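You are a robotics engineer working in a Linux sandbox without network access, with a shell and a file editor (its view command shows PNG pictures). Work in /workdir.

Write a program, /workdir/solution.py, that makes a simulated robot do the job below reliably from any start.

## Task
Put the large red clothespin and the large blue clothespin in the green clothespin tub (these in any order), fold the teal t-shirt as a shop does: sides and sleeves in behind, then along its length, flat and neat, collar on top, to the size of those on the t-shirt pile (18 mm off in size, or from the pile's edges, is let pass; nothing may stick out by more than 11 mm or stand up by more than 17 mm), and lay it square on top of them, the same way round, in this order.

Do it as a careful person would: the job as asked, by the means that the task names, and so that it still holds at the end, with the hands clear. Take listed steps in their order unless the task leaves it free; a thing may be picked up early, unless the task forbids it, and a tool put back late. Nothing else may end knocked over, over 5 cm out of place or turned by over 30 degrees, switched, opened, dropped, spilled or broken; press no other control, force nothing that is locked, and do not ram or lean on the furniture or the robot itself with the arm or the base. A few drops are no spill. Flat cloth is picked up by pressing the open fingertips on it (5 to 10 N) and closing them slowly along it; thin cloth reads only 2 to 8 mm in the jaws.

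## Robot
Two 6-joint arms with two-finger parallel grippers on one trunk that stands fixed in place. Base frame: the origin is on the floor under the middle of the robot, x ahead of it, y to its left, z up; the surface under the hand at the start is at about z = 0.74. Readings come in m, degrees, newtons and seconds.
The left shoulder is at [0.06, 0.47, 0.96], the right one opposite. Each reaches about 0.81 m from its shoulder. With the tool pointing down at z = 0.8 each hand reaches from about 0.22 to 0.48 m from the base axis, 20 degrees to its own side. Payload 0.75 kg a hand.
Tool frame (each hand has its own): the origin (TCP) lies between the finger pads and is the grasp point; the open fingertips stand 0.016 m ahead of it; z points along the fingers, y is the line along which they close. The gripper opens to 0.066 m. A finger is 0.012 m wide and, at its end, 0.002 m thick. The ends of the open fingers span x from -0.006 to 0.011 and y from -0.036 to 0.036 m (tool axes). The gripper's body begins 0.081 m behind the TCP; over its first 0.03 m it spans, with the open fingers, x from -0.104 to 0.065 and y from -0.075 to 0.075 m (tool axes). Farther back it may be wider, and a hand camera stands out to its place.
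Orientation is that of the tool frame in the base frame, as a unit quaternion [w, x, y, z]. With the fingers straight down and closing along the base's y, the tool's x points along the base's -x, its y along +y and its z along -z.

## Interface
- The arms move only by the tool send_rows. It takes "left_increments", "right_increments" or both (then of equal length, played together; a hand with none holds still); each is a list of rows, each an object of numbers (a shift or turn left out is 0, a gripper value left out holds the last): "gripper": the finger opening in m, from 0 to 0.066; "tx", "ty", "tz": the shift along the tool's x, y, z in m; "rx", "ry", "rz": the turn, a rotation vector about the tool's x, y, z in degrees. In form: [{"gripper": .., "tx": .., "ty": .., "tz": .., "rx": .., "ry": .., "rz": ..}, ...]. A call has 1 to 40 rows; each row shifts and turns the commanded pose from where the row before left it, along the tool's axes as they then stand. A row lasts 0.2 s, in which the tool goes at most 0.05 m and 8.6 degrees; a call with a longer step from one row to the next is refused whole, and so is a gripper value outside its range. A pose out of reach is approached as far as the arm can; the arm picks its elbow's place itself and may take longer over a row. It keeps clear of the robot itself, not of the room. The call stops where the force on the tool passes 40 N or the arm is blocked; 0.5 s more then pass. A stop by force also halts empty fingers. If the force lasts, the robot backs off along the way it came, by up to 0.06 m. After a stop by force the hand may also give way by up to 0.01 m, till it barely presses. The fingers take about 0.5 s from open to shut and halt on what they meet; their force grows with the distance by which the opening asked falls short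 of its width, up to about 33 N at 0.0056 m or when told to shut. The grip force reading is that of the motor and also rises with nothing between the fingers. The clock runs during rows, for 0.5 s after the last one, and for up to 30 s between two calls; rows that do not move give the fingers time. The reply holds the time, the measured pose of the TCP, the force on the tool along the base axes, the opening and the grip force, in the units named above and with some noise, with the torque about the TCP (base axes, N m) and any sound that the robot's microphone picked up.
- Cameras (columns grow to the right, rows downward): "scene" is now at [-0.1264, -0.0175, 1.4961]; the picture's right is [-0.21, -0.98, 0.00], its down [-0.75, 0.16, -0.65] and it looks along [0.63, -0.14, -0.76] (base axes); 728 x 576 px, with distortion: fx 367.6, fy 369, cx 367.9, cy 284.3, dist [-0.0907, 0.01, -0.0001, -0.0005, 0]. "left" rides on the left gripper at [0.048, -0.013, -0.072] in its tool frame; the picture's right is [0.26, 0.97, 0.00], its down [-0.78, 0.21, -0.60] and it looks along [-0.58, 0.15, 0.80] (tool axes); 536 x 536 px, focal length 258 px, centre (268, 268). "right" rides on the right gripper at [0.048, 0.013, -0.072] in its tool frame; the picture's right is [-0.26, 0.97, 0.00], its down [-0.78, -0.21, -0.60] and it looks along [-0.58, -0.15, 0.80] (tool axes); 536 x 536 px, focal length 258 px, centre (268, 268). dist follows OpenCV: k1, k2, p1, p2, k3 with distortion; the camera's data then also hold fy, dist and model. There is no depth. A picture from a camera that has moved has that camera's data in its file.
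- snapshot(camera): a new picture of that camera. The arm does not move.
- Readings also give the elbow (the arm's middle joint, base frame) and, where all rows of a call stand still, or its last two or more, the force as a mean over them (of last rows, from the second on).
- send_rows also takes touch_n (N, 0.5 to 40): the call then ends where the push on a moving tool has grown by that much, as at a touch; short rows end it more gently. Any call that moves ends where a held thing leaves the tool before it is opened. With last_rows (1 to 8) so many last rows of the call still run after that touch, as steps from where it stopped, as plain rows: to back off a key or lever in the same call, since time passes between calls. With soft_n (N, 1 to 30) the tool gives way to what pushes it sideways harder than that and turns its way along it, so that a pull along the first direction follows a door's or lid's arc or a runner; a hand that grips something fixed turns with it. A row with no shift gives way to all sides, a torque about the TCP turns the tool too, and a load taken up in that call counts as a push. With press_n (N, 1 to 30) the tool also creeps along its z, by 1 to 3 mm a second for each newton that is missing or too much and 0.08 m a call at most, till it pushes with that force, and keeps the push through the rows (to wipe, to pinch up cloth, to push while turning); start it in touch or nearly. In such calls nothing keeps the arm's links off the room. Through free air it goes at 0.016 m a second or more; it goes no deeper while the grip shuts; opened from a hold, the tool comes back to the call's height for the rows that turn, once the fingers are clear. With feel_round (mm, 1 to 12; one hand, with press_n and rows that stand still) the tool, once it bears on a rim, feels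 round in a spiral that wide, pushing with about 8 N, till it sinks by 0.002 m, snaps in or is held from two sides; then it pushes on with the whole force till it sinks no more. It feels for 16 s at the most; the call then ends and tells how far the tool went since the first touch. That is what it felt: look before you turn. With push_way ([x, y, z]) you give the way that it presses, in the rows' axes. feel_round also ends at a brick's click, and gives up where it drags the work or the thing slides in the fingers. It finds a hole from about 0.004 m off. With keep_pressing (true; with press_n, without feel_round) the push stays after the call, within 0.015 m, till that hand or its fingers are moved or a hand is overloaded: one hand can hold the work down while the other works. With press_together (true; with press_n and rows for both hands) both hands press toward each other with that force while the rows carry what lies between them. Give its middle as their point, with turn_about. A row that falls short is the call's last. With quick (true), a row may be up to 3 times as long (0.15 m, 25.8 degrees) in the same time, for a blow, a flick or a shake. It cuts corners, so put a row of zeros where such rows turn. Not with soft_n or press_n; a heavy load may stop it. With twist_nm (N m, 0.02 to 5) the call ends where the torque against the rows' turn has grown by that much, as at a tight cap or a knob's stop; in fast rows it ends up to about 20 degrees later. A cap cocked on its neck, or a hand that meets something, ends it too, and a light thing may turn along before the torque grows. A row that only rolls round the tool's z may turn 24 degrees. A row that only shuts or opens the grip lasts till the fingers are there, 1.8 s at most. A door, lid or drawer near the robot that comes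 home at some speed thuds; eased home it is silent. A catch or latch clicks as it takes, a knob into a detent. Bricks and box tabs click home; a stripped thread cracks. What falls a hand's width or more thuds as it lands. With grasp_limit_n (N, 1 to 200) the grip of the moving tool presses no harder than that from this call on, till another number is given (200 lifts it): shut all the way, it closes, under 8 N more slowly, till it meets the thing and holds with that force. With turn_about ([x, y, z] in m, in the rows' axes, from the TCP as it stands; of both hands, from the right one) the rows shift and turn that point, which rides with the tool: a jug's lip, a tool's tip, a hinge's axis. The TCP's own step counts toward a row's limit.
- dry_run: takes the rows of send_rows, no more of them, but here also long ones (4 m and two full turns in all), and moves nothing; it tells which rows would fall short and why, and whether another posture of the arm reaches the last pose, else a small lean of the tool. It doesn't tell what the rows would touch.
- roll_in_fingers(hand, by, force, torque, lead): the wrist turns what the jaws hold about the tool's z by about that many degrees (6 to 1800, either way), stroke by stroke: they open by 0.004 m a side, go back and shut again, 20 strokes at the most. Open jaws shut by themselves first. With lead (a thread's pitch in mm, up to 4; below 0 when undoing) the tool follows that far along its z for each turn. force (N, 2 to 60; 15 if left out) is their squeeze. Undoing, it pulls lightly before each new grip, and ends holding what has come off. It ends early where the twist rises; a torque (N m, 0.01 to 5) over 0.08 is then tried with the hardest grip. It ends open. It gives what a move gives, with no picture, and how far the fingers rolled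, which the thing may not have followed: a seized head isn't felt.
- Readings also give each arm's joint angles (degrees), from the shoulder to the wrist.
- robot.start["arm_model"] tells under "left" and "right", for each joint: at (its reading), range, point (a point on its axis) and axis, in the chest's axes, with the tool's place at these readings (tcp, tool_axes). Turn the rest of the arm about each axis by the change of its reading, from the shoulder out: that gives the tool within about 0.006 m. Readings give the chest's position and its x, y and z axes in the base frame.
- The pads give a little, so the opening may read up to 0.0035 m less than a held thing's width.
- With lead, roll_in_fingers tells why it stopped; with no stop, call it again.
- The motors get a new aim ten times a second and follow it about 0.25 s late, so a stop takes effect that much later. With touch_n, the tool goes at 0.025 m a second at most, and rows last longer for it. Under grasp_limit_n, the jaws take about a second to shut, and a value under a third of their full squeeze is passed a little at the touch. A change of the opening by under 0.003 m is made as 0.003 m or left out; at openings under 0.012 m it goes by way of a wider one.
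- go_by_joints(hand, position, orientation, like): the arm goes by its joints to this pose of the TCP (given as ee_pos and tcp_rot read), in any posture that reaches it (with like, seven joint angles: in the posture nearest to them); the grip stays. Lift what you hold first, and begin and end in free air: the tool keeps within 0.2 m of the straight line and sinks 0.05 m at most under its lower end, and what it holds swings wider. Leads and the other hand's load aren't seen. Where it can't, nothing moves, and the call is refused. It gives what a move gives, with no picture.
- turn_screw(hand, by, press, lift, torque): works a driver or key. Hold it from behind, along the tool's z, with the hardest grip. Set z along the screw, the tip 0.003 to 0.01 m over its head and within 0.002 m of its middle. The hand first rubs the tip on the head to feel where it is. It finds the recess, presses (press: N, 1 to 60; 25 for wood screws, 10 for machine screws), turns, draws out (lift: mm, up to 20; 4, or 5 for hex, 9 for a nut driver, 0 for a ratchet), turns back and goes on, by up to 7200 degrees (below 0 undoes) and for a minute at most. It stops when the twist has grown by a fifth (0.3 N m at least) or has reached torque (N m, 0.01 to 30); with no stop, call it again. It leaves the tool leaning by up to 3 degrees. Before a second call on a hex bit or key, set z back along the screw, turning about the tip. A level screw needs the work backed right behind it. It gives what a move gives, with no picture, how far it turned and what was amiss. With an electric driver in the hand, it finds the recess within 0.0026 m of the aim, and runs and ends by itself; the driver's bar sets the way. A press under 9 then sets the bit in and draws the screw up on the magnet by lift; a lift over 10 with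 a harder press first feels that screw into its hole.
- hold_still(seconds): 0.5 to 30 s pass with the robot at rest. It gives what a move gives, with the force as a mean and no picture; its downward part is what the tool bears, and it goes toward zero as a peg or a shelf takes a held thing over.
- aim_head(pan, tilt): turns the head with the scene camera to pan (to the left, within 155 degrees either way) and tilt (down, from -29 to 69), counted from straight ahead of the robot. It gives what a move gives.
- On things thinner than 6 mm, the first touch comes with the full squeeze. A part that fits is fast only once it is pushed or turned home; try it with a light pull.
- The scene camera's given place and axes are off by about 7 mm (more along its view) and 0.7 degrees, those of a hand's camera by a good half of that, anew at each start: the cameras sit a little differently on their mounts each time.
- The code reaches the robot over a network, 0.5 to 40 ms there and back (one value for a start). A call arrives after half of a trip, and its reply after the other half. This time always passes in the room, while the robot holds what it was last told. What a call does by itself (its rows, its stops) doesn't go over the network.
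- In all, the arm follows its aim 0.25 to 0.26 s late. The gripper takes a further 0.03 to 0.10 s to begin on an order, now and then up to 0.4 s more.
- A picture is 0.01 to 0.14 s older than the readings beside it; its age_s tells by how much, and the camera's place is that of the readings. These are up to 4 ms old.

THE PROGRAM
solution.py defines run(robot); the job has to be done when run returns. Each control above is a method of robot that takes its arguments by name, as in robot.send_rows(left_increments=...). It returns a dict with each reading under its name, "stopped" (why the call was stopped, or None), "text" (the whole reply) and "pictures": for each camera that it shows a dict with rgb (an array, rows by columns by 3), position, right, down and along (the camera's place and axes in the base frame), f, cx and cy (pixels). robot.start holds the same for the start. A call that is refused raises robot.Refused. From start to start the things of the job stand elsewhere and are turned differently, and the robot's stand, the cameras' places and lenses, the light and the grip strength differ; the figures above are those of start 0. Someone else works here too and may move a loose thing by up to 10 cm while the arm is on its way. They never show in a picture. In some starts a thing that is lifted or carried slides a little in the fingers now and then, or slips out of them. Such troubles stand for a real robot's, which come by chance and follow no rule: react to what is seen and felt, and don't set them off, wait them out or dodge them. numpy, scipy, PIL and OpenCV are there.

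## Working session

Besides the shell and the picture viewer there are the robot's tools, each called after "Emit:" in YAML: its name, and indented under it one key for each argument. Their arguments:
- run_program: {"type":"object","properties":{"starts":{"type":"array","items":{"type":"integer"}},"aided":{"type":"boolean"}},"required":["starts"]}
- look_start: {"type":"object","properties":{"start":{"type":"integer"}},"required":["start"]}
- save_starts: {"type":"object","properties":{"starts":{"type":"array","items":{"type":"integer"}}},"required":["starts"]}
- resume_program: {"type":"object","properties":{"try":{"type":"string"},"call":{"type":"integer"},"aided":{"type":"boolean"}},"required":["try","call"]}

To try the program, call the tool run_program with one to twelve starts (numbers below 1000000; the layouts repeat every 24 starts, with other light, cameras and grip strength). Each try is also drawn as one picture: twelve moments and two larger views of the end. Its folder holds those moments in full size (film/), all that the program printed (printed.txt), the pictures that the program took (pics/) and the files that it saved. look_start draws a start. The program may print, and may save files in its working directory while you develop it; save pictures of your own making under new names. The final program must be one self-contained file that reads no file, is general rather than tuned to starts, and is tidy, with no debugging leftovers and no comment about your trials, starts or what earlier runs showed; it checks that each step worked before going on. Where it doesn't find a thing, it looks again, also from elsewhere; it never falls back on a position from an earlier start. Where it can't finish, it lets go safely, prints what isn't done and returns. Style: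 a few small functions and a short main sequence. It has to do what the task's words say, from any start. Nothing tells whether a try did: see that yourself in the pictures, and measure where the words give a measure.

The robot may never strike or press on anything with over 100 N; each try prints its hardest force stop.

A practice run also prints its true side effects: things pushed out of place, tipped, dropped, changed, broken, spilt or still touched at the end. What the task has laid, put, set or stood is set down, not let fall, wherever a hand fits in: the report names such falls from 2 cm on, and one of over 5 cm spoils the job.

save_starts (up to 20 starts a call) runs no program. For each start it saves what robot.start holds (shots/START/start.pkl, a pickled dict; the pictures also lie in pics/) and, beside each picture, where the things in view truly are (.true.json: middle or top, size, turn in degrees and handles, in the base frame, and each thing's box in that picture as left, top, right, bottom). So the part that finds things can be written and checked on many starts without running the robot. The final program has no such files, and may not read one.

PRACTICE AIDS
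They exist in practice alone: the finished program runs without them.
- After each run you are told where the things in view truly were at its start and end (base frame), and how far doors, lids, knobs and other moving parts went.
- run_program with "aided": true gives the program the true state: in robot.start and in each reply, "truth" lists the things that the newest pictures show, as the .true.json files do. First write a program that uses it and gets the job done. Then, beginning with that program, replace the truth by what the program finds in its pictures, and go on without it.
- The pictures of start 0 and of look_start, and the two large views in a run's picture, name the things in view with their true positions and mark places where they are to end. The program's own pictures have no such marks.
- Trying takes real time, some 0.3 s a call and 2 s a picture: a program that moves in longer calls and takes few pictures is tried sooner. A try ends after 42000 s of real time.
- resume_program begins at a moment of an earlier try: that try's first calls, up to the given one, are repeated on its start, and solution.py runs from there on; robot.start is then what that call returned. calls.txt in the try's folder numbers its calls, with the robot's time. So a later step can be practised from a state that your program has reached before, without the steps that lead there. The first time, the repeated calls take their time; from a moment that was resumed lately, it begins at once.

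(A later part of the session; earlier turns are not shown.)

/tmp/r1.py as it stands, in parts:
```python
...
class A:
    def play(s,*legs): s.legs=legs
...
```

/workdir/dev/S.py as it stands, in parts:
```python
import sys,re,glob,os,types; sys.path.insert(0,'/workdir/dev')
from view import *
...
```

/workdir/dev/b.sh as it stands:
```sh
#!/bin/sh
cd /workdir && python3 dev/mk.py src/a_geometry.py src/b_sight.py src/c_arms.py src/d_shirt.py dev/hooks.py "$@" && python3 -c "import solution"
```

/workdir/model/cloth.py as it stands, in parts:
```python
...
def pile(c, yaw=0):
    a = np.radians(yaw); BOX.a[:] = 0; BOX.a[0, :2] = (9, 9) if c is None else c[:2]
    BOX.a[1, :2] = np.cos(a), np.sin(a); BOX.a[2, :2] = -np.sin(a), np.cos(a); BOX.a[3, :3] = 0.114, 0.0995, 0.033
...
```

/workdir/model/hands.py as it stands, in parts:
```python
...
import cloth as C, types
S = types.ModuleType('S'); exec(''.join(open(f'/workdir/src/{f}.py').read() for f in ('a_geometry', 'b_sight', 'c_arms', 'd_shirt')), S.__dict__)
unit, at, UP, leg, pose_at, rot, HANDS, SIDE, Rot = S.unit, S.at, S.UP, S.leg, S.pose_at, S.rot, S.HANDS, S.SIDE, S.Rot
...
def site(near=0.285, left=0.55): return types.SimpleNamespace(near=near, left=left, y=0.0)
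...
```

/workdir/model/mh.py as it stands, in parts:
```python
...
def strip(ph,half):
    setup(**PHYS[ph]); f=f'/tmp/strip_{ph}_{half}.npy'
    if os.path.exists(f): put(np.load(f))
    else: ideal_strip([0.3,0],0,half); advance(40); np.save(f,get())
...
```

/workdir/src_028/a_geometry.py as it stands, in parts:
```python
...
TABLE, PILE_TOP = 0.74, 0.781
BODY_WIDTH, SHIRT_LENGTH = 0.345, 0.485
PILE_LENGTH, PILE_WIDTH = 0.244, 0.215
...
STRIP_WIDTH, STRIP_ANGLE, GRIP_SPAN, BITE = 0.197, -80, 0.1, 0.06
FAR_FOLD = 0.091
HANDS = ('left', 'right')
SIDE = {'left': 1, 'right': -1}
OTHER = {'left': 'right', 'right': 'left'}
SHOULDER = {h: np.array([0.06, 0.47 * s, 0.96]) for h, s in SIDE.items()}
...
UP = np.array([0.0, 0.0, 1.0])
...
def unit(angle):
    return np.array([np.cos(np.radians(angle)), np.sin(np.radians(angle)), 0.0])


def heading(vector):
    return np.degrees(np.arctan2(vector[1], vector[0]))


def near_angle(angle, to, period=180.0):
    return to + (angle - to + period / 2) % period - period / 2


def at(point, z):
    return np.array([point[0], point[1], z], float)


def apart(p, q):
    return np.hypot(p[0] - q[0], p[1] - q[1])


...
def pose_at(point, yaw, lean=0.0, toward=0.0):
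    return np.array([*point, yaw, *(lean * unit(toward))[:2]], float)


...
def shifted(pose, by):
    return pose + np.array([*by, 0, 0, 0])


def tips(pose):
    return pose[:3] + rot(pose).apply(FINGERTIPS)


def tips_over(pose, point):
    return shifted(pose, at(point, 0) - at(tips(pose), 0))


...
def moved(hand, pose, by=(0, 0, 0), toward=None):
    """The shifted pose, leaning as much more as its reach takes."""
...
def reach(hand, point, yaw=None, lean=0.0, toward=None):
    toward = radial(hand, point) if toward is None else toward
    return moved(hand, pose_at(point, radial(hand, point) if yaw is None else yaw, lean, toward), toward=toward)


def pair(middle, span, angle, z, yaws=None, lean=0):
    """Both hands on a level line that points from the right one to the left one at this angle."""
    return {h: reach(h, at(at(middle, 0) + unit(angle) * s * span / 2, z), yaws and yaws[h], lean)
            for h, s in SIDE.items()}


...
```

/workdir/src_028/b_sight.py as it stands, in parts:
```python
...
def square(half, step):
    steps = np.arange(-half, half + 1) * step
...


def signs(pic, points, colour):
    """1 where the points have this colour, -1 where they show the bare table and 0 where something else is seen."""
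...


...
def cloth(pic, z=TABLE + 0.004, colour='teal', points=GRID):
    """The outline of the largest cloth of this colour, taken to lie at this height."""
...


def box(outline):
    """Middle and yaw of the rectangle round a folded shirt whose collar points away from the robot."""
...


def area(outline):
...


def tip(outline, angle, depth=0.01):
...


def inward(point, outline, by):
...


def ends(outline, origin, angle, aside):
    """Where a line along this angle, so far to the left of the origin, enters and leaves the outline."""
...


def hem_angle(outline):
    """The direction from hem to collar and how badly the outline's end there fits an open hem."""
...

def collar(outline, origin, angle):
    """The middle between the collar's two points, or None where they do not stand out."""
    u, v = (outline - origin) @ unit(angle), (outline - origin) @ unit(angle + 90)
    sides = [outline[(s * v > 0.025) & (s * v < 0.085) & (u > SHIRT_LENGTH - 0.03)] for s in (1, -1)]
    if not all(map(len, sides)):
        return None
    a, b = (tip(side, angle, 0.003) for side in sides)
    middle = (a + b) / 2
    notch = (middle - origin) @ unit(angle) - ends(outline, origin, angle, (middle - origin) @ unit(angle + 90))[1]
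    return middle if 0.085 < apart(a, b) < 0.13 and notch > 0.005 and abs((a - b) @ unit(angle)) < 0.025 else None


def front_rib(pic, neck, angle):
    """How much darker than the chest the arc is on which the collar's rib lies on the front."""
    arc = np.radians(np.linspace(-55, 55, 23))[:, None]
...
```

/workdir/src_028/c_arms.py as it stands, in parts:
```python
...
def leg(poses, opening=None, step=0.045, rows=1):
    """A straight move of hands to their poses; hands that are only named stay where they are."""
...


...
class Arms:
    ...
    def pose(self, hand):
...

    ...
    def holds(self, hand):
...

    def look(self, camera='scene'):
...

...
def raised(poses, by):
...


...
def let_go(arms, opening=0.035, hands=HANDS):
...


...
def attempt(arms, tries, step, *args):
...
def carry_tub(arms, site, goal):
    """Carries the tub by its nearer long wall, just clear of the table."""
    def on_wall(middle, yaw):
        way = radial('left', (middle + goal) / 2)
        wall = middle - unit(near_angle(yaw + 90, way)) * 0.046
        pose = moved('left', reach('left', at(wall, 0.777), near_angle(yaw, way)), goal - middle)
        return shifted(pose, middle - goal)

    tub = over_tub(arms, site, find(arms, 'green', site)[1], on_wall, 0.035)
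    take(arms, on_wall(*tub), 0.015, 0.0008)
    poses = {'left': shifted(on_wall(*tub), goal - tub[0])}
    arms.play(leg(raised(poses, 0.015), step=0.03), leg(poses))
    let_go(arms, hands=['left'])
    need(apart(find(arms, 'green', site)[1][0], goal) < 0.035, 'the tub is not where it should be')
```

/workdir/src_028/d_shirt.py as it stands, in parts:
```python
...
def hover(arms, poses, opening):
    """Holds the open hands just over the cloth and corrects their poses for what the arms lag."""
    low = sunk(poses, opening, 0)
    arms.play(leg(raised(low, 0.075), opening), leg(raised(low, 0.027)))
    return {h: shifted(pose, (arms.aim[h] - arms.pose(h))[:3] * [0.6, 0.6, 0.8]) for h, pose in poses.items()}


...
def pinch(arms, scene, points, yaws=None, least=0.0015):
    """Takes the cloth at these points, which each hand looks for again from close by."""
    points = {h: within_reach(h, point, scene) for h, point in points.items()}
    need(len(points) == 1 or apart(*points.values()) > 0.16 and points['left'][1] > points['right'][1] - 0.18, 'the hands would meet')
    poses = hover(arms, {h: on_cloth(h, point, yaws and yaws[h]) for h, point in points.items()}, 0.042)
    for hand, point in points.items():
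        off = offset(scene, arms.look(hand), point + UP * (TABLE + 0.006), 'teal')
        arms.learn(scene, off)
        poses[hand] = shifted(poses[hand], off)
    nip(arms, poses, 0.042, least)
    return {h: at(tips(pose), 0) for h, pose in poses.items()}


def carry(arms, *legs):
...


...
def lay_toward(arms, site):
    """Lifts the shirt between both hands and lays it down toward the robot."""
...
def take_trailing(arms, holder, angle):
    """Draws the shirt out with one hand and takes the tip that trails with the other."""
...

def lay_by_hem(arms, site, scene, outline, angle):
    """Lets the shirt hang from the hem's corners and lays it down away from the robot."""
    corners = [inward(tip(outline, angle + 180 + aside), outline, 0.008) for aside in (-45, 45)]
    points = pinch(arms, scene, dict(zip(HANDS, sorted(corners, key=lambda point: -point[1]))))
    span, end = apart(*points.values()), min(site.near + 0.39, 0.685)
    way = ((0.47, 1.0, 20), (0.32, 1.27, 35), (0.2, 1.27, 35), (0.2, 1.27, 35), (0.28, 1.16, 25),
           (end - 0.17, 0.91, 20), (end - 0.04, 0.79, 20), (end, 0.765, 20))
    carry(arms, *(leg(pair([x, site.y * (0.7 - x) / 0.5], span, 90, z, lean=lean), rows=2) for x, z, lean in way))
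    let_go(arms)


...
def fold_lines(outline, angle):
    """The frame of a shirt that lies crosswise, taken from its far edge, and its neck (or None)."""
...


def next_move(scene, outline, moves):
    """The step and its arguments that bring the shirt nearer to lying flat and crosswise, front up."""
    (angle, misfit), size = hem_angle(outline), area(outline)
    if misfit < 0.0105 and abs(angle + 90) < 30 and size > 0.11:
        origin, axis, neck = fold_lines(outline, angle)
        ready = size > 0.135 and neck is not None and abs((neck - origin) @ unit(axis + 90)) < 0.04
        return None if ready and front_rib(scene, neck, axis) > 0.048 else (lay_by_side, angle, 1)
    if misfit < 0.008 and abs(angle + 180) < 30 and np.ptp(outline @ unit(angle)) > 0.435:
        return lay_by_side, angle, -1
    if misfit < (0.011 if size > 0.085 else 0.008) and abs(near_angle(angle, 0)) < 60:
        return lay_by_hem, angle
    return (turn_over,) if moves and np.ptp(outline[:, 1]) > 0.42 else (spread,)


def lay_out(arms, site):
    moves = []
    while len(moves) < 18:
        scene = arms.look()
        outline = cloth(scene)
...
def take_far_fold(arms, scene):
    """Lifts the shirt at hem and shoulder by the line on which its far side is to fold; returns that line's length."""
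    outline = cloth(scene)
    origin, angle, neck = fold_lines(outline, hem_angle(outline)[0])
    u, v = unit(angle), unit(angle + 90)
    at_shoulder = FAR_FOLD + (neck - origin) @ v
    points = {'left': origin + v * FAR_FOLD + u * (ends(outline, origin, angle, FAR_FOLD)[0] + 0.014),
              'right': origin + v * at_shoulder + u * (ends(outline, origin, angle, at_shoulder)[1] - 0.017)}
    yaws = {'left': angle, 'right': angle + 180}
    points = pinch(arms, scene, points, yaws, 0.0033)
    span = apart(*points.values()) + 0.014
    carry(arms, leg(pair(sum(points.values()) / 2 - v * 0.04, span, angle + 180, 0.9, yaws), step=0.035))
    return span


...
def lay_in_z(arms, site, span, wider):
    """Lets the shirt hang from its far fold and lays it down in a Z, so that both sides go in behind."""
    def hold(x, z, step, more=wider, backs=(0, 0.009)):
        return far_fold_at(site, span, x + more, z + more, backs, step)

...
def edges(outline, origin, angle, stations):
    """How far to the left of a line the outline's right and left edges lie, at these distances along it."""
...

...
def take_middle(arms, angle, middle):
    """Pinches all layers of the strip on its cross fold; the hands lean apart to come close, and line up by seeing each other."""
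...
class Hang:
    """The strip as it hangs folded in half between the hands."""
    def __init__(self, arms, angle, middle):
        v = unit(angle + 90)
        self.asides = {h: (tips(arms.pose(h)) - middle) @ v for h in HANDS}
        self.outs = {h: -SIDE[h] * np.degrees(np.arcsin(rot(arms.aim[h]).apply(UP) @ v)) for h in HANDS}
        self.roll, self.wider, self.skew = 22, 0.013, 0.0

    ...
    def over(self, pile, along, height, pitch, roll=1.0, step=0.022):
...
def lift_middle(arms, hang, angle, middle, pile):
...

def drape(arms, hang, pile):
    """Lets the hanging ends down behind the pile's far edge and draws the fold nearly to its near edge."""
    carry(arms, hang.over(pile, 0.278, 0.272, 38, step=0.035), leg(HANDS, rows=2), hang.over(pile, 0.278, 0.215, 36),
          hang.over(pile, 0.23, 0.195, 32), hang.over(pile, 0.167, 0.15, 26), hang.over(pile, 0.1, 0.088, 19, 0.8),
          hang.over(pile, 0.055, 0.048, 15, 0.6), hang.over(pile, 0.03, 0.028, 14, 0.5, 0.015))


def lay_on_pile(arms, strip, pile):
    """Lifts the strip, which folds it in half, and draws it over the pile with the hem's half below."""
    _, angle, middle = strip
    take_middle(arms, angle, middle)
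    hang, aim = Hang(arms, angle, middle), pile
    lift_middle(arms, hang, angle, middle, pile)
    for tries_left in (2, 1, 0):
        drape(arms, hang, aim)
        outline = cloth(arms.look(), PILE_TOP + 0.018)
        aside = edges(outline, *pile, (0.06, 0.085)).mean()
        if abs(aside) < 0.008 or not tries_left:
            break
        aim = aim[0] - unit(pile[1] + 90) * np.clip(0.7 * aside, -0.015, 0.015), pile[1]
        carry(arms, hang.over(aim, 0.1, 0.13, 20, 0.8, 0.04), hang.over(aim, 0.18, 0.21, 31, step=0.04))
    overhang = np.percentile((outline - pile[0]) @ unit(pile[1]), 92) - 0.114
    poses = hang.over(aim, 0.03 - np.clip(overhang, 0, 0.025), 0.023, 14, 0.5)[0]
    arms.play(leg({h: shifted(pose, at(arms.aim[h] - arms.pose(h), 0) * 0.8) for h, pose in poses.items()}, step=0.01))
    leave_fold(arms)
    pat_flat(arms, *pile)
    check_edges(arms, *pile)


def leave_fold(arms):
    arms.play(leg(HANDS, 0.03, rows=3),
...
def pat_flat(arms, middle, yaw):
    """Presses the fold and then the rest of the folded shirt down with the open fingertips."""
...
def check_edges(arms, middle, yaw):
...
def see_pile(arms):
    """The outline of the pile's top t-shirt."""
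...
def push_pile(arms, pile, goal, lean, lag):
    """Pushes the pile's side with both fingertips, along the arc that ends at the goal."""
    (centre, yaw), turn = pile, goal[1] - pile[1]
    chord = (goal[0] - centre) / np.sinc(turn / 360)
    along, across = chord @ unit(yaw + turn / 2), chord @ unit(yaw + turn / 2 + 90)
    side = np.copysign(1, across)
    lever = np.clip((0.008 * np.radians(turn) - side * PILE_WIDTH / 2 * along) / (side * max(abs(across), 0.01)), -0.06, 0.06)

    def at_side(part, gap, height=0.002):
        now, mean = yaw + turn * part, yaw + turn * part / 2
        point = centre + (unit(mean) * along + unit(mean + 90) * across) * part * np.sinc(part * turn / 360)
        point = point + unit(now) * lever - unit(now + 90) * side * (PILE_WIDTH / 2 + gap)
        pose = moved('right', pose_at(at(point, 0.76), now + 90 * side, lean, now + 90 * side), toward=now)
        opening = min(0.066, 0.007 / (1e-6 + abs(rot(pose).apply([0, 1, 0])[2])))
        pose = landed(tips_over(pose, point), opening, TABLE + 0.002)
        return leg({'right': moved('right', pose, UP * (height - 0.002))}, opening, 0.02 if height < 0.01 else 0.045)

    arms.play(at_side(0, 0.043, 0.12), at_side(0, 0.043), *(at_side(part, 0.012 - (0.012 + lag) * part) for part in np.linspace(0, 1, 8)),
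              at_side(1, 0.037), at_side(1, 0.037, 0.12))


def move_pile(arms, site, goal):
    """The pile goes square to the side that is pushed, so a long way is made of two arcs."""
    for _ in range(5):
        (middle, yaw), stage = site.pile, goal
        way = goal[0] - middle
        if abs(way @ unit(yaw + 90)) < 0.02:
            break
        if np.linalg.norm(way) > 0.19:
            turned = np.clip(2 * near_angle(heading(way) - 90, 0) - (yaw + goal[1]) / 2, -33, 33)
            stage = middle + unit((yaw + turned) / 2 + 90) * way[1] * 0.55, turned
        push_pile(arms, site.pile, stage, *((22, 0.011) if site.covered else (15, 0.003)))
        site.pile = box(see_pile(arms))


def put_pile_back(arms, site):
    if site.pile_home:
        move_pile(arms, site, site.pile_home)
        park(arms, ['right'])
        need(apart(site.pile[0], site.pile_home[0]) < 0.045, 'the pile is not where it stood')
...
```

View /tmp/m.png

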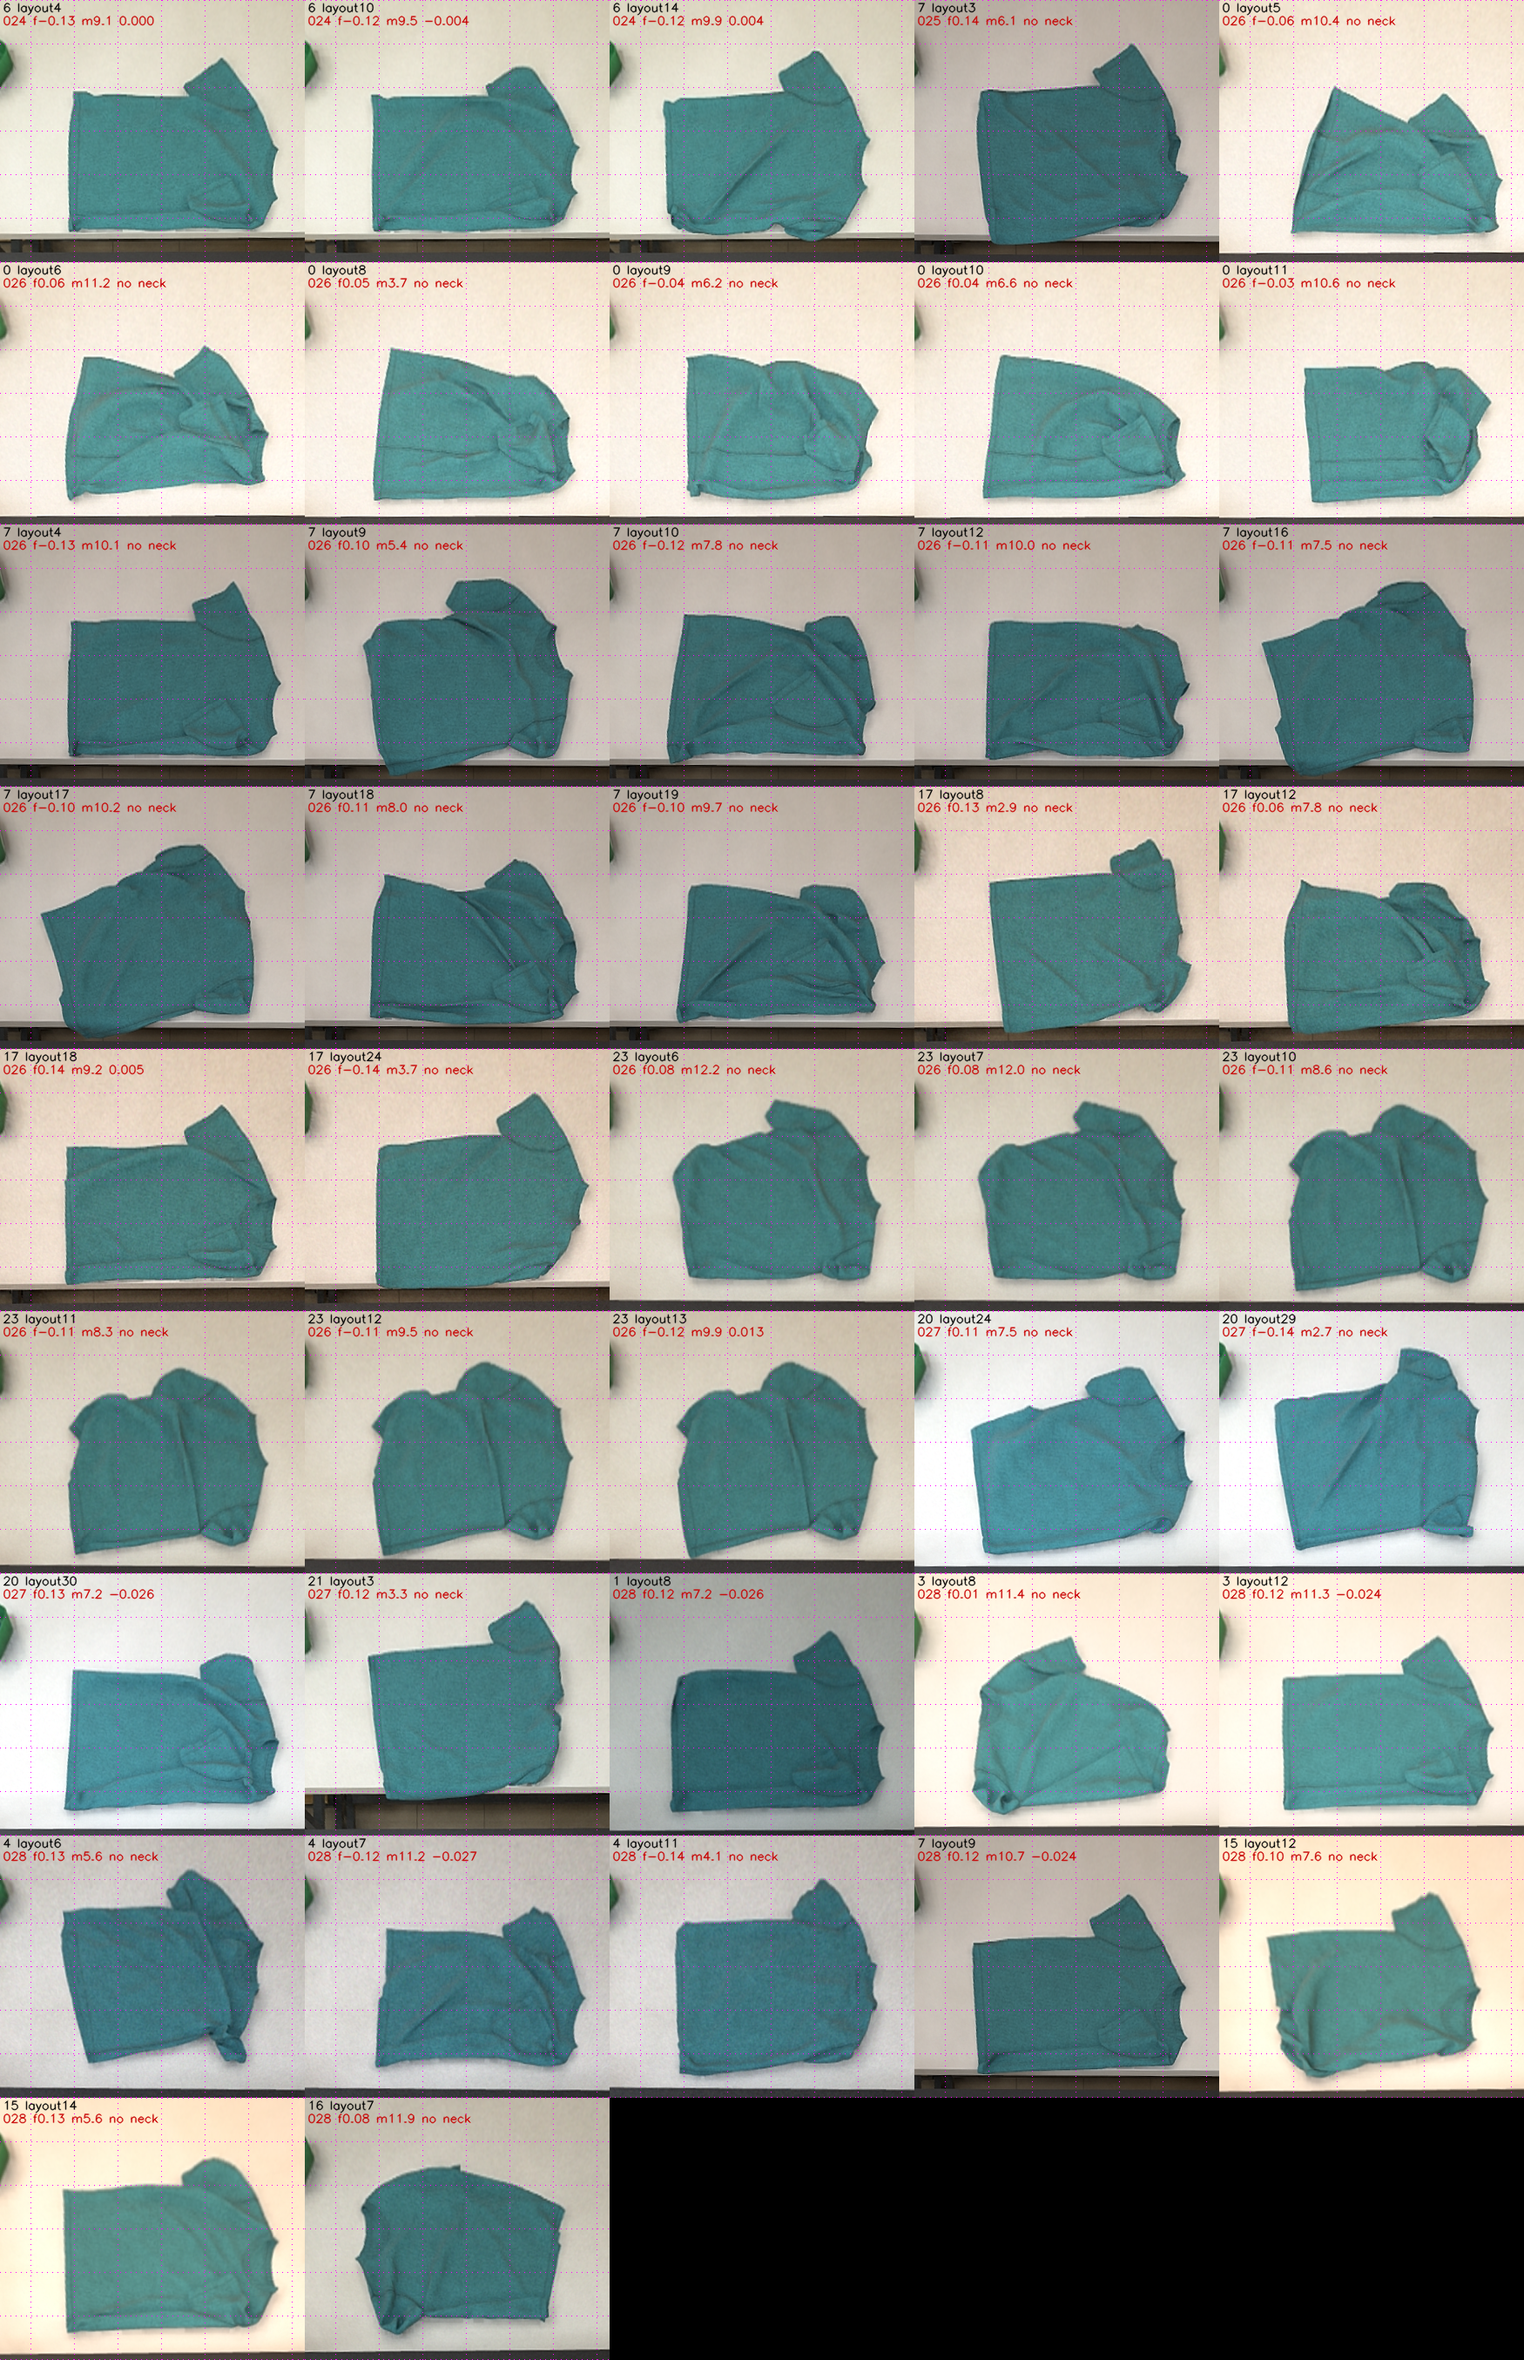

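```bash
cd /workdir; cat > /tmp/edit2.py <<'E'
def sub(f,a,b):
    p=f'/workdir/src/{f}.py'; s=open(p).read(); assert s.count(a)==1,(a,s.count(a)); open(p,'w').write(s.replace(a,b))
def func(f,name,new):
    import re
    p=f'/workdir/src/{f}.py'; s=open(p).read()
    m=re.search(rf'^(def|class) {name}\b.*?(?=^(def |class |# ---)|\Z)',s,re.S|re.M); assert m,name
    open(p,'w').write(s[:m.start()]+new.strip('\n')+('\n\n\n' if m.end()<len(s) else '\n')*bool(new)+s[m.end():])
E
cp /tmp/edit2.py dev/ed.py; cat > /tmp/e1.py <<'E'
import sys; sys.path.insert(0,'/workdir/dev')
from ed import *
func('b_sight','collar','''
def collar(outline, origin, angle):
    """The middle between the collar's two points, or None where they do not stand out."""
    u, v = unit(angle), unit(angle + 90)
    end = outline[(outline - origin) @ u > SHIRT_LENGTH - 0.03]
    for aside in (0, -0.018, 0.018):
        sides = [end[abs((end - origin) @ v - aside - s * 0.055) < 0.03] for s in (1, -1)]
        if all(map(len, sides)):
            a, b = (tip(side, angle, 0.003) for side in sides)
            middle = (a + b) / 2
            notch = (middle - origin) @ u - ends(outline, origin, angle, (middle - origin) @ v)[1]
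            if 0.085 < apart(a, b) < 0.13 and notch > 0.005 and abs((a - b) @ u) < 0.025:
                return middle
''')
sub('a_geometry','FAR_FOLD = 0.091','FAR_FOLD = 0.091')
sub('c_arms','wall = middle - unit(near_angle(yaw + 90, way)) * 0.046','wall = middle - unit(near_angle(yaw + 90, way)) * 0.048')
sub('c_arms',"on_wall, 0.035)","on_wall, 0.05)")
sub('d_shirt',"return {h: shifted(pose, (arms.aim[h] - arms.pose(h))[:3] * [0.6, 0.6, 0.8]) for h, pose in poses.items()}","return {h: moved(h, pose, (arms.aim[h] - arms.pose(h))[:3] * [0.6, 0.6, 0.8]) for h, pose in poses.items()}")
sub('d_shirt',"poses[hand] = shifted(poses[hand], off)","poses[hand] = tips_over(moved(hand, poses[hand], off), tips(poses[hand]) + off)")
func('d_shirt','spread','''
def drag(arms, scene, hand, point, to):
    pinch(arms, scene, {hand: point})
    arms.play(leg(raised({hand: arms.aim[hand]}, 0.04)), leg({hand: reach(hand, at(to, 0.775), arms.aim[hand][3])}, step=0.03))
    let_go(arms, hands=[hand])


def spread(arms, site, scene, outline):
    """Draws a heap out by a tip, takes the tip that trails and lays the shirt down between the two."""
    twice, site.handled = site.handled, True
    first = inward(tip(outline, 85), outline, 0.016)
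    if apart(first, SHOULDER['left']) > 0.695:
        drag(arms, scene, 'right', first, [0.45, 0.08])
        scene = arms.look()
        outline = cloth(scene)
        first = inward(tip(outline, 85), outline, 0.016)
    pinch(arms, scene, {'left': first}, {'left': heading(first - outline.mean(0)) - 105})
    holder, angle = 'left', -50
    if twice:
        take_trailing(arms, 'left', -90)
        arms.play(leg({'left': moved('left', arms.aim['left'], -UP * 0.09)}))
        let_go(arms, hands=['left'])
        holder, angle = 'right', 90
    for tries_left in (2, 1, 0):
        try:
            take_trailing(arms, holder, angle)
            return lay_toward(arms, site)
        except Miss:
            if not (tries_left and arms.holds(holder)):
                raise
            let_go(arms, hands=[OTHER[holder]])
''')
func('d_shirt','lay_by_hem','''
def hem_corners(outline, angle):
    """The hem's corners, shared out so that the hands reach least far."""
    corners = [inward(tip(outline, angle + 180 + aside), outline, 0.008) for aside in (-45, 45)]
    shares = [dict(zip(HANDS, order)) for order in (corners, corners[::-1]) if order[0][1] > order[1][1] - 0.12]
    return min(shares, key=lambda share: max(apart(share[h], SHOULDER[h]) for h in HANDS))


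def draw_left(arms, site, scene, outline):
    """Brings a hem that lies to the right within reach of the left hand."""
    point = inward(tip(outline, 90, 0.03), outline, 0.008)
    drag(arms, scene, 'left', point, [min(point[0], 0.5), min(point[1] + 0.15, site.left - 0.02)])


def lay_by_hem(arms, site, scene, outline, angle):
    """Lets the shirt hang from the hem's corners and lays it down away from the robot."""
    points = pinch(arms, scene, hem_corners(outline, angle))
    span, end = apart(*points.values()), min(site.near + 0.39, 0.685)
    way = ((0.47, 1.0, 20), (0.32, 1.27, 35), (0.2, 1.27, 35), (0.2, 1.27, 35), (0.28, 1.16, 25),
           (end - 0.17, 0.91, 20), (end - 0.04, 0.79, 20), (end, 0.765, 20))
    carry(arms, *(leg(pair([x, site.y * (0.7 - x) / 0.5], span, 90, z, lean=lean), rows=2) for x, z, lean in way))
    let_go(arms)
''')
func('d_shirt','next_move','''
def next_move(scene, outline, moves):
    """The step and its arguments that bring the shirt nearer to lying flat and crosswise, front up; None if it does."""
    (angle, misfit), size = hem_angle(outline), area(outline)
    if misfit < 0.013 and abs(angle + 90) < 30 and size > 0.11:
        origin, axis, neck = fold_lines(outline, angle)
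        straight = size > 0.135 and neck is not None and abs((neck - origin) @ unit(axis + 90)) < 0.04
        if straight and front_rib(scene, neck, axis) > 0.048:
            return None
        if straight or misfit < 0.0095:
            return lay_by_side, angle, 1
    if misfit < 0.008 and abs(angle + 180) < 30 and np.ptp(outline @ unit(angle)) > 0.435:
        return lay_by_side, angle, -1
    if misfit < (0.011 if size > 0.085 else 0.008) and abs(angle + 90) > 30:
        far = apart(hem_corners(outline, angle)['left'], SHOULDER['left']) > 0.71
        return (draw_left,) if far and draw_left not in moves[-1:] else (lay_by_hem, angle)
    return (turn_over,) if moves and np.ptp(outline[:, 1]) > 0.42 else (spread,)
''')
sub('d_shirt',"at_shoulder = FAR_FOLD + (neck - origin) @ v","at_shoulder = FAR_FOLD - 0.003 + (neck - origin) @ v")
sub('d_shirt',"backs=(0, 0.009)","backs=(0, 0.011)")
sub('d_shirt',"self.roll, self.wider, self.skew = 22, 0.013, 0.0","self.roll, self.wider, self.skew = 22, 0.018, -0.006")
func('d_shirt','drape','''
def drape(arms, hang, pile):
    """Lets the hanging ends down behind the pile's far edge and draws the fold nearly to its near edge."""
    carry(arms, hang.over(pile, 0.278, 0.272, 38, step=0.035), leg(HANDS, rows=2), hang.over(pile, 0.278, 0.215, 36),
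          hang.over(pile, 0.23, 0.195, 32), hang.over(pile, 0.167, 0.15, 26), hang.over(pile, 0.1, 0.088, 19, 0.8),
          hang.over(pile, 0.06, 0.054, 15, 0.6), hang.over(pile, 0.038, 0.038, 14, 0.5, 0.015))


def to_go(arms, hand, middle, yaw):
    """How far a hand's camera sees the held fold from its place over the pile's near edge."""
    u, v, cells = unit(yaw), unit(yaw + 90), square(70, 0.001)[:, 50:91]
    edge = at(middle, PILE_TOP - 0.01) - u * 0.112 + v * 0.06 * SIDE[hand]
    points = edge + u * cells[..., :1] + v * cells[..., 1:2]
    seen = points[signs(arms.look(hand), points, 'orange') > 0]
    return tips(arms.pose(hand)) @ u - (np.percentile(seen @ u, 0.5) if len(seen) > 30 else edge @ u) - 0.018


def drape_evenly(arms, hang, pile):
    """Drapes the strip again until its far end has spread and lies in the pile's middle."""
    aim = pile
    for drapes in range(1, 5):
        drape(arms, hang, aim)
        sides = edges(cloth(arms.look(), PILE_TOP + 0.014), *pile, (0.05, 0.07, 0.09))
        aside, width = (sides.max() + sides.min()) / 2, np.ptp(sides)
        if drapes == 4 or abs(aside) < 0.006 and width > PILE_WIDTH + (0.01 if drapes == 1 else -0.006):
            return
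        hang.skew = np.clip(hang.skew + aside, -0.022, 0.012)
        aim = aim[0] - unit(pile[1] + 90) * np.clip(0.35 * aside, -0.008, 0.008), pile[1]
        carry(arms, hang.over(aim, 0.1, 0.13, 20, 0.8, 0.04), hang.over(aim, 0.18, 0.21, 31, step=0.04))
''')
func('d_shirt','lay_on_pile','''
def lay_on_pile(arms, strip, pile):
    """Lifts the strip, which folds it in half, and draws it over the pile with the hem's half below."""
    _, angle, middle = strip
    take_middle(arms, angle, middle)
    hang = Hang(arms, angle, middle)
    lift_middle(arms, hang, angle, middle, pile)
    drape_evenly(arms, hang, pile)
    for part, most, down in ((0.8, 0.035, 0.004), (1.0, 0.012, 0.01)):
        pulls = {h: np.clip(part * to_go(arms, h, *pile), -0.003, most) for h in HANDS}
        arms.play(leg({h: moved(h, arms.aim[h], -unit(pile[1]) * pull - UP * down) for h, pull in pulls.items()}, step=0.01))
    leave_fold(arms)
    pat_flat(arms, *pile)
    check_edges(arms, *pile)
''')
sub('d_shirt',"pose = moved('right', pose_at(at(point, 0.76), now + 90 * side, lean, now + 90 * side), toward=now)","pose = pose_at(at(point, 0.76), now + 90 * side, lean - 300 * max(gap - 0.006, 0), now + 90 * side)\n        pose = moved('right', pose, toward=now)")
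sub('d_shirt','''    """Pushes the pile's side with both fingertips, along the arc that ends at the goal."""''','''    """Pushes the pile's side with both fingertips along the arc that ends at the goal; the hand comes down upright, clear of the wall."""''')
func('d_shirt','move_pile','''
def move_pile(arms, site, goal):
    """The pile goes square to the side that is pushed, so a long way is made of two arcs."""
    lean, lag = (22, 0.011) if site.covered else (15, 0.003)
    for _ in range(5):
        (middle, yaw), stage = site.pile, goal
        way, across = goal[0] - middle, unit(yaw + 90)
        if abs(way @ across) < 0.02:
            break
        if np.linalg.norm(way) > 0.19:
            turned = np.clip(2 * near_angle(heading(way) - 90, 0) - (yaw + goal[1]) / 2, -33, 33)
            stage = middle + unit((yaw + turned) / 2 + 90) * way[1] * 0.55, turned
        with suppress(Miss):
            attempt(arms, 1, push_pile, site.pile, stage, lean, lag)
        site.pile = box(see_pile(arms))
        short = (stage[0] - site.pile[0]) @ across * np.sign(way @ across)
        lag = min(lag + np.clip(short - 0.012, 0, 0.015), 0.035)
''')
E
python3 /tmp/e1.py && sh dev/b.sh; python3 /tmp/q6.py 027; python3 /tmp/q6.py 028;  grep -v -e '!!' -e PILE runs/027_start22/log.txt | grep -e '>> push_pile' -e '<< box'; grep -v -e '!!' -e PILE runs/028_start4/log.txt | grep -e '>> push_pile' -e '<< box'
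```

```text
027 2 {'orange': ([-6, 19], -4.0), 'yellow': ([-3, 13], -2.0)} packet moved [[0, 2], [2, 1], [0, 1]] -0.001 seen err [(6, 4, 5), (6, 5, 6), (11, 7, 8)]
027 8 {'orange': ([-1, 14], -4.0), 'yellow': ([-3, 8], -1.0)} packet moved [[0, 3], [1, 4], [0, 2]] 0.0 seen err [(10, -5, 9), (11, -1, 9)]
027 9 {'orange': ([9, 10], 0.0), 'yellow': ([9, 2], 2.0)} packet moved [[1, 1], [0, 0], [1, 0]] 0.0 seen err [(8, 6, 3), (8, 8, 3), (11, 9, 3)]
027 11 {'orange': ([16, 11], -3.0), 'yellow': ([17, 7], 0.0)} packet moved [[1, 0], [0, 0], [0, 1]] -0.001 seen err [(-8, 10, 9), (-4, 6, 12)]
027 12 {'orange': ([16, 5], 1.0), 'yellow': ([18, 0], 4.0)} packet moved [[-1, 2], [2, 1], [1, 1]] 0.0 seen err [(7, 1, 0), (10, -1, 2)]
027 13 {'orange': ([-22, 12], -7.0), 'yellow': ([-19, 11], -4.0)} packet moved [[1, -1], [-1, -3], [1, -3]] 0.0 seen err [(-7, -9, 1)]
027 14 {'orange': ([2, 0], -5.0), 'yellow': ([6, -3], -5.0)} packet moved [[0, 1], [1, 0], [1, 0]] 0.0 seen err [(-5, 0, 1)]
027 18 {'orange': ([-3, 7], -2.0), 'yellow': ([-2, 3], 0.0)} packet moved [[-1, 1], [1, 3], [0, 1]] 0.0 seen err [(-1, 13, -7), (-1, 14, -7), (-3, 14, -7)]
027 19 {'orange': ([-8, 4], -5.0), 'yellow': ([-9, -5], -3.0)} packet moved [[-1, 2], [1, 1], [0, 1]] 0.001 seen err [(-11, -4, -1), (-13, -3, 0), (-13, -3, 1)]
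027 20 {'orange': ([-2, -8], -2.0), 'yellow': ([-2, -12], -1.0)} packet moved [[0, 2], [1, 0], [1, 1]] -0.002 seen err [(-1, -25, 3), (10, -23, 4)]
027 21 {'orange': ([-13, 9], -4.0), 'yellow': ([-18, 2], 0.0)} packet moved [[-1, 1], [0, 2], [0, 1]] 0.0 seen err [(-13, -1, 10), (-11, 4, 4)]
027 22 {'orange': ([5, 13], -2.0), 'yellow': ([5, 11], 0.0)} packet moved [[1, 4], [1, 1], [1, 0]] -0.003 seen err [(-19, 16, -3), (-17, 18, -2), (-20, 21, -2), (-20, 21, -2), (-20, 22, -3)]
028 0 {'orange': ([-7, 4], -2.0), 'yellow': ([-5, -1], 1.0)} packet moved [[10, 22], [-8, -28], [-14, -8]] 0.007 seen err [(0, -4, 1), (-1, -6, 0), (1, -7, 1), (2, -11, 3), (-2, -7, 1), (-3, -4, 0), (2, -24, 1), (4, -23, 0)]
028 1 {'orange': ([-7, -6], -8.0), 'yellow': ([-5, -13], -6.0)} packet moved [[-31, -79], [-6, 22], [-14, 1]] -0.001 seen err [(-6, -3, 1), (-4, -4, 1), (-6, -8, 1), (-6, -12, 1), (-6, -9, 1), (-8, -5, 0), (-9, -18, 4), (-10, -19, 3)]
028 3 {'orange': ([4, 11], 0.0), 'yellow': ([4, 8], 2.0)} packet moved [[73, 590], [-40, 726], [48, 640]] 0.026 seen err [(1, 1, 1), (1, 1, 1), (1, 0, 1)]
028 4 {'orange': ([18, 21], 4.0), 'yellow': ([14, 25], 6.0)} packet moved [[-30, -93], [-16, 38], [-4, -21]] 0.01 seen err [(-7, 2, 0), (-9, 1, 1), (-12, 7, 0), (-12, 7, 0), (-12, 7, 0), (-12, 7, 0), (-13, 4, 0), (-10, -1, 2), (-10, -1, 1), (-27, 1, -9), (-29, 4, -10), (-27, 4, -8)]
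028 5 {'orange': ([-11, -3], -2.0), 'yellow': ([-8, -7], 0.0)} packet moved [[-8, 33], [-19, -12], [-20, 2]] 0.012 seen err [(-4, 1, 1), (-5, 1, 0), (-6, 2, 0), (-6, 1, 0), (-5, -1, 1), (-5, 0, 0), (-3, 4, 1), (2, 13, -7)]
028 6 {'orange': ([-19, 6], -4.0), 'yellow': ([-3, 10], -2.0)} packet moved [[-50, 808], [-90, 910], [18, 848]] 0.016 seen err [(1, -2, 1), (4, -1, 2), (4, 0, 1), (3, 4, 0)]
028 10 {'orange': ([-8, -2], -5.0), 'yellow': ([-5, -7], -3.0)} packet moved [[-17, -71], [-30, 44], [-6, 27]] 0.003 seen err [(-6, -1, 0), (-6, -6, 1), (-10, -3, 0), (-7, -5, 0), (-1, -6, 1), (-3, -4, 0), (0, -1, -7), (-13, -7, 2)]
028 17 {'orange': ([-15, -4], -7.0), 'yellow': ([-14, -12], -4.0)} packet moved [[-10, -25], [-22, 30], [-10, 1]] 0.001 seen err [(0, -4, 2), (2, -3, 2), (3, -3, 2), (5, -1, 2), (3, -1, 1), (2, -3, 1), (4, 0, -4), (6, 1, -5)]
028 23 {'orange': ([-17, 6], -2.0), 'yellow': ([-15, 4], 2.0)} packet moved [[1, -20], [-22, 51], [6, -24]] 0.009 seen err [(2, 5, 0), (1, 3, 0), (-2, 2, 1), (0, -2, 1), (0, -1, 0), (0, -1, 0), (-1, -6, -2), (-1, -8, 0)]
<< box [[0.428, -0.63, 0.0], -1.102]
>> push_pile [[[0.428, -0.63, 0.0], -1.102], [[0.435, -0.407, 0.0], -2.214], 15, 0.003]
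<< box [[0.426, -0.403, 0.0], 3.013]
>> push_pile [[[0.426, -0.403, 0.0], 3.013], [[0.408, -0.224, 0.0], 17], 15, 0.003]
<< box [[0.393, -0.22, 0.0], 20.924]
>> push_pile [[[0.393, -0.22, 0.0], 20.924], [[0.434, -0.441, 0.0], 0.013], 22, 0.011]
<< box [[0.414, -0.427, 0.0], -5.877]
>> push_pile [[[0.414, -0.427, 0.0], -5.877], [[0.42, -0.538, 0.0], 11.345], 22, 0.011]
<< box [[0.421, -0.52, 0.0], 7.352]
>> push_pile [[[0.421, -0.52, 0.0], 7.352], [[0.428, -0.63, 0.0], -1.102], 22, 0.011]
<< box [[0.423, -0.605, 0.0], -5.44]
>> push_pile [[[0.423, -0.605, 0.0], -5.44], [[0.428, -0.63, 0.0], -1.102], 22, 0.011]
<< box [[0.423, -0.606, 0.0], -5.194]
>> push_pile [[[0.423, -0.606, 0.0], -5.194], [[0.428, -0.63, 0.0], -1.102], 22, 0.011]
<< box [[0.423, -0.606, 0.0], -5.194]
<< box [[0.423, -0.501, 0.0], 7.815]
>> push_pile [[[0.423, -0.501, 0.0], 7.815], [[0.421, -0.352, 0.0], -6.078], 15, 0.003]
<< box [[0.416, -0.35, 0.0], -2.291]
>> push_pile [[[0.416, -0.35, 0.0], -2.291], [[0.408, -0.23, 0.0], 17], 15, 0.003]
<< box [[0.401, -0.225, 0.0], 17.969]
<< box [[0.399, -0.223, 0.0], 18.083]
>> push_pile [[[0.399, -0.223, 0.0], 18.083], [[0.419, -0.374, 0.0], -2.907], 15, 0.003]
<< box [[0.408, -0.358, 0.0], -6.843]
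>> push_pile [[[0.408, -0.358, 0.0], -6.843], [[0.423, -0.501, 0.0], 7.815], 15, 0.003]
<< box [[0.415, -0.48, 0.0], 3.094]
>> push_pile [[[0.415, -0.48, 0.0], 3.094], [[0.423, -0.501, 0.0], 7.815], 15, 0.003]
<< box [[0.415, -0.48, 0.0], 3.18]
>> push_pile [[[0.415, -0.48, 0.0], 3.18], [[0.423, -0.501, 0.0], 7.815], 15, 0.003]
<< box [[0.415, -0.481, 0.0], 3.302]
>> push_pile [[[0.415, -0.481, 0.0], 3.302], [[0.423, -0.501, 0.0], 7.815], 15, 0.003]
<< box [[0.415, -0.481, 0.0], 3.302]
<< box [[0.414, -0.484, 0.0], 3.434]
>> push_pile [[[0.414, -0.484, 0.0], 3.434], [[0.419, -0.34, 0.0], -7.804], 15, 0.003]
<< box [[0.411, -0.328, 0.0], 0.0]
>> push_pile [[[0.411, -0.328, 0.0], 0.0], [[0.408, -0.222, 0.0], 17], 15, 0.003]
<< box [[0.397, -0.216, 0.0], 19.654]
>> push_pile [[[0.397, -0.216, 0.0], 19.654], [[0.419, -0.371, 0.0], -3.401], 22, 0.011]
<< box [[0.399, -0.356, 0.0], -15.945]
>> push_pile [[[0.399, -0.356, 0.0], -15.945], [[0.423, -0.501, 0.0], 7.815], 22, 0.011]
<< box [[0.418, -0.475, 0.0], 0.0]
>> push_pile [[[0.418, -0.475, 0.0], 0.0], [[0.423, -0.501, 0.0], 7.815], 22, 0.011]
<< box [[0.423, -0.485, 0.0], 4.086]
```

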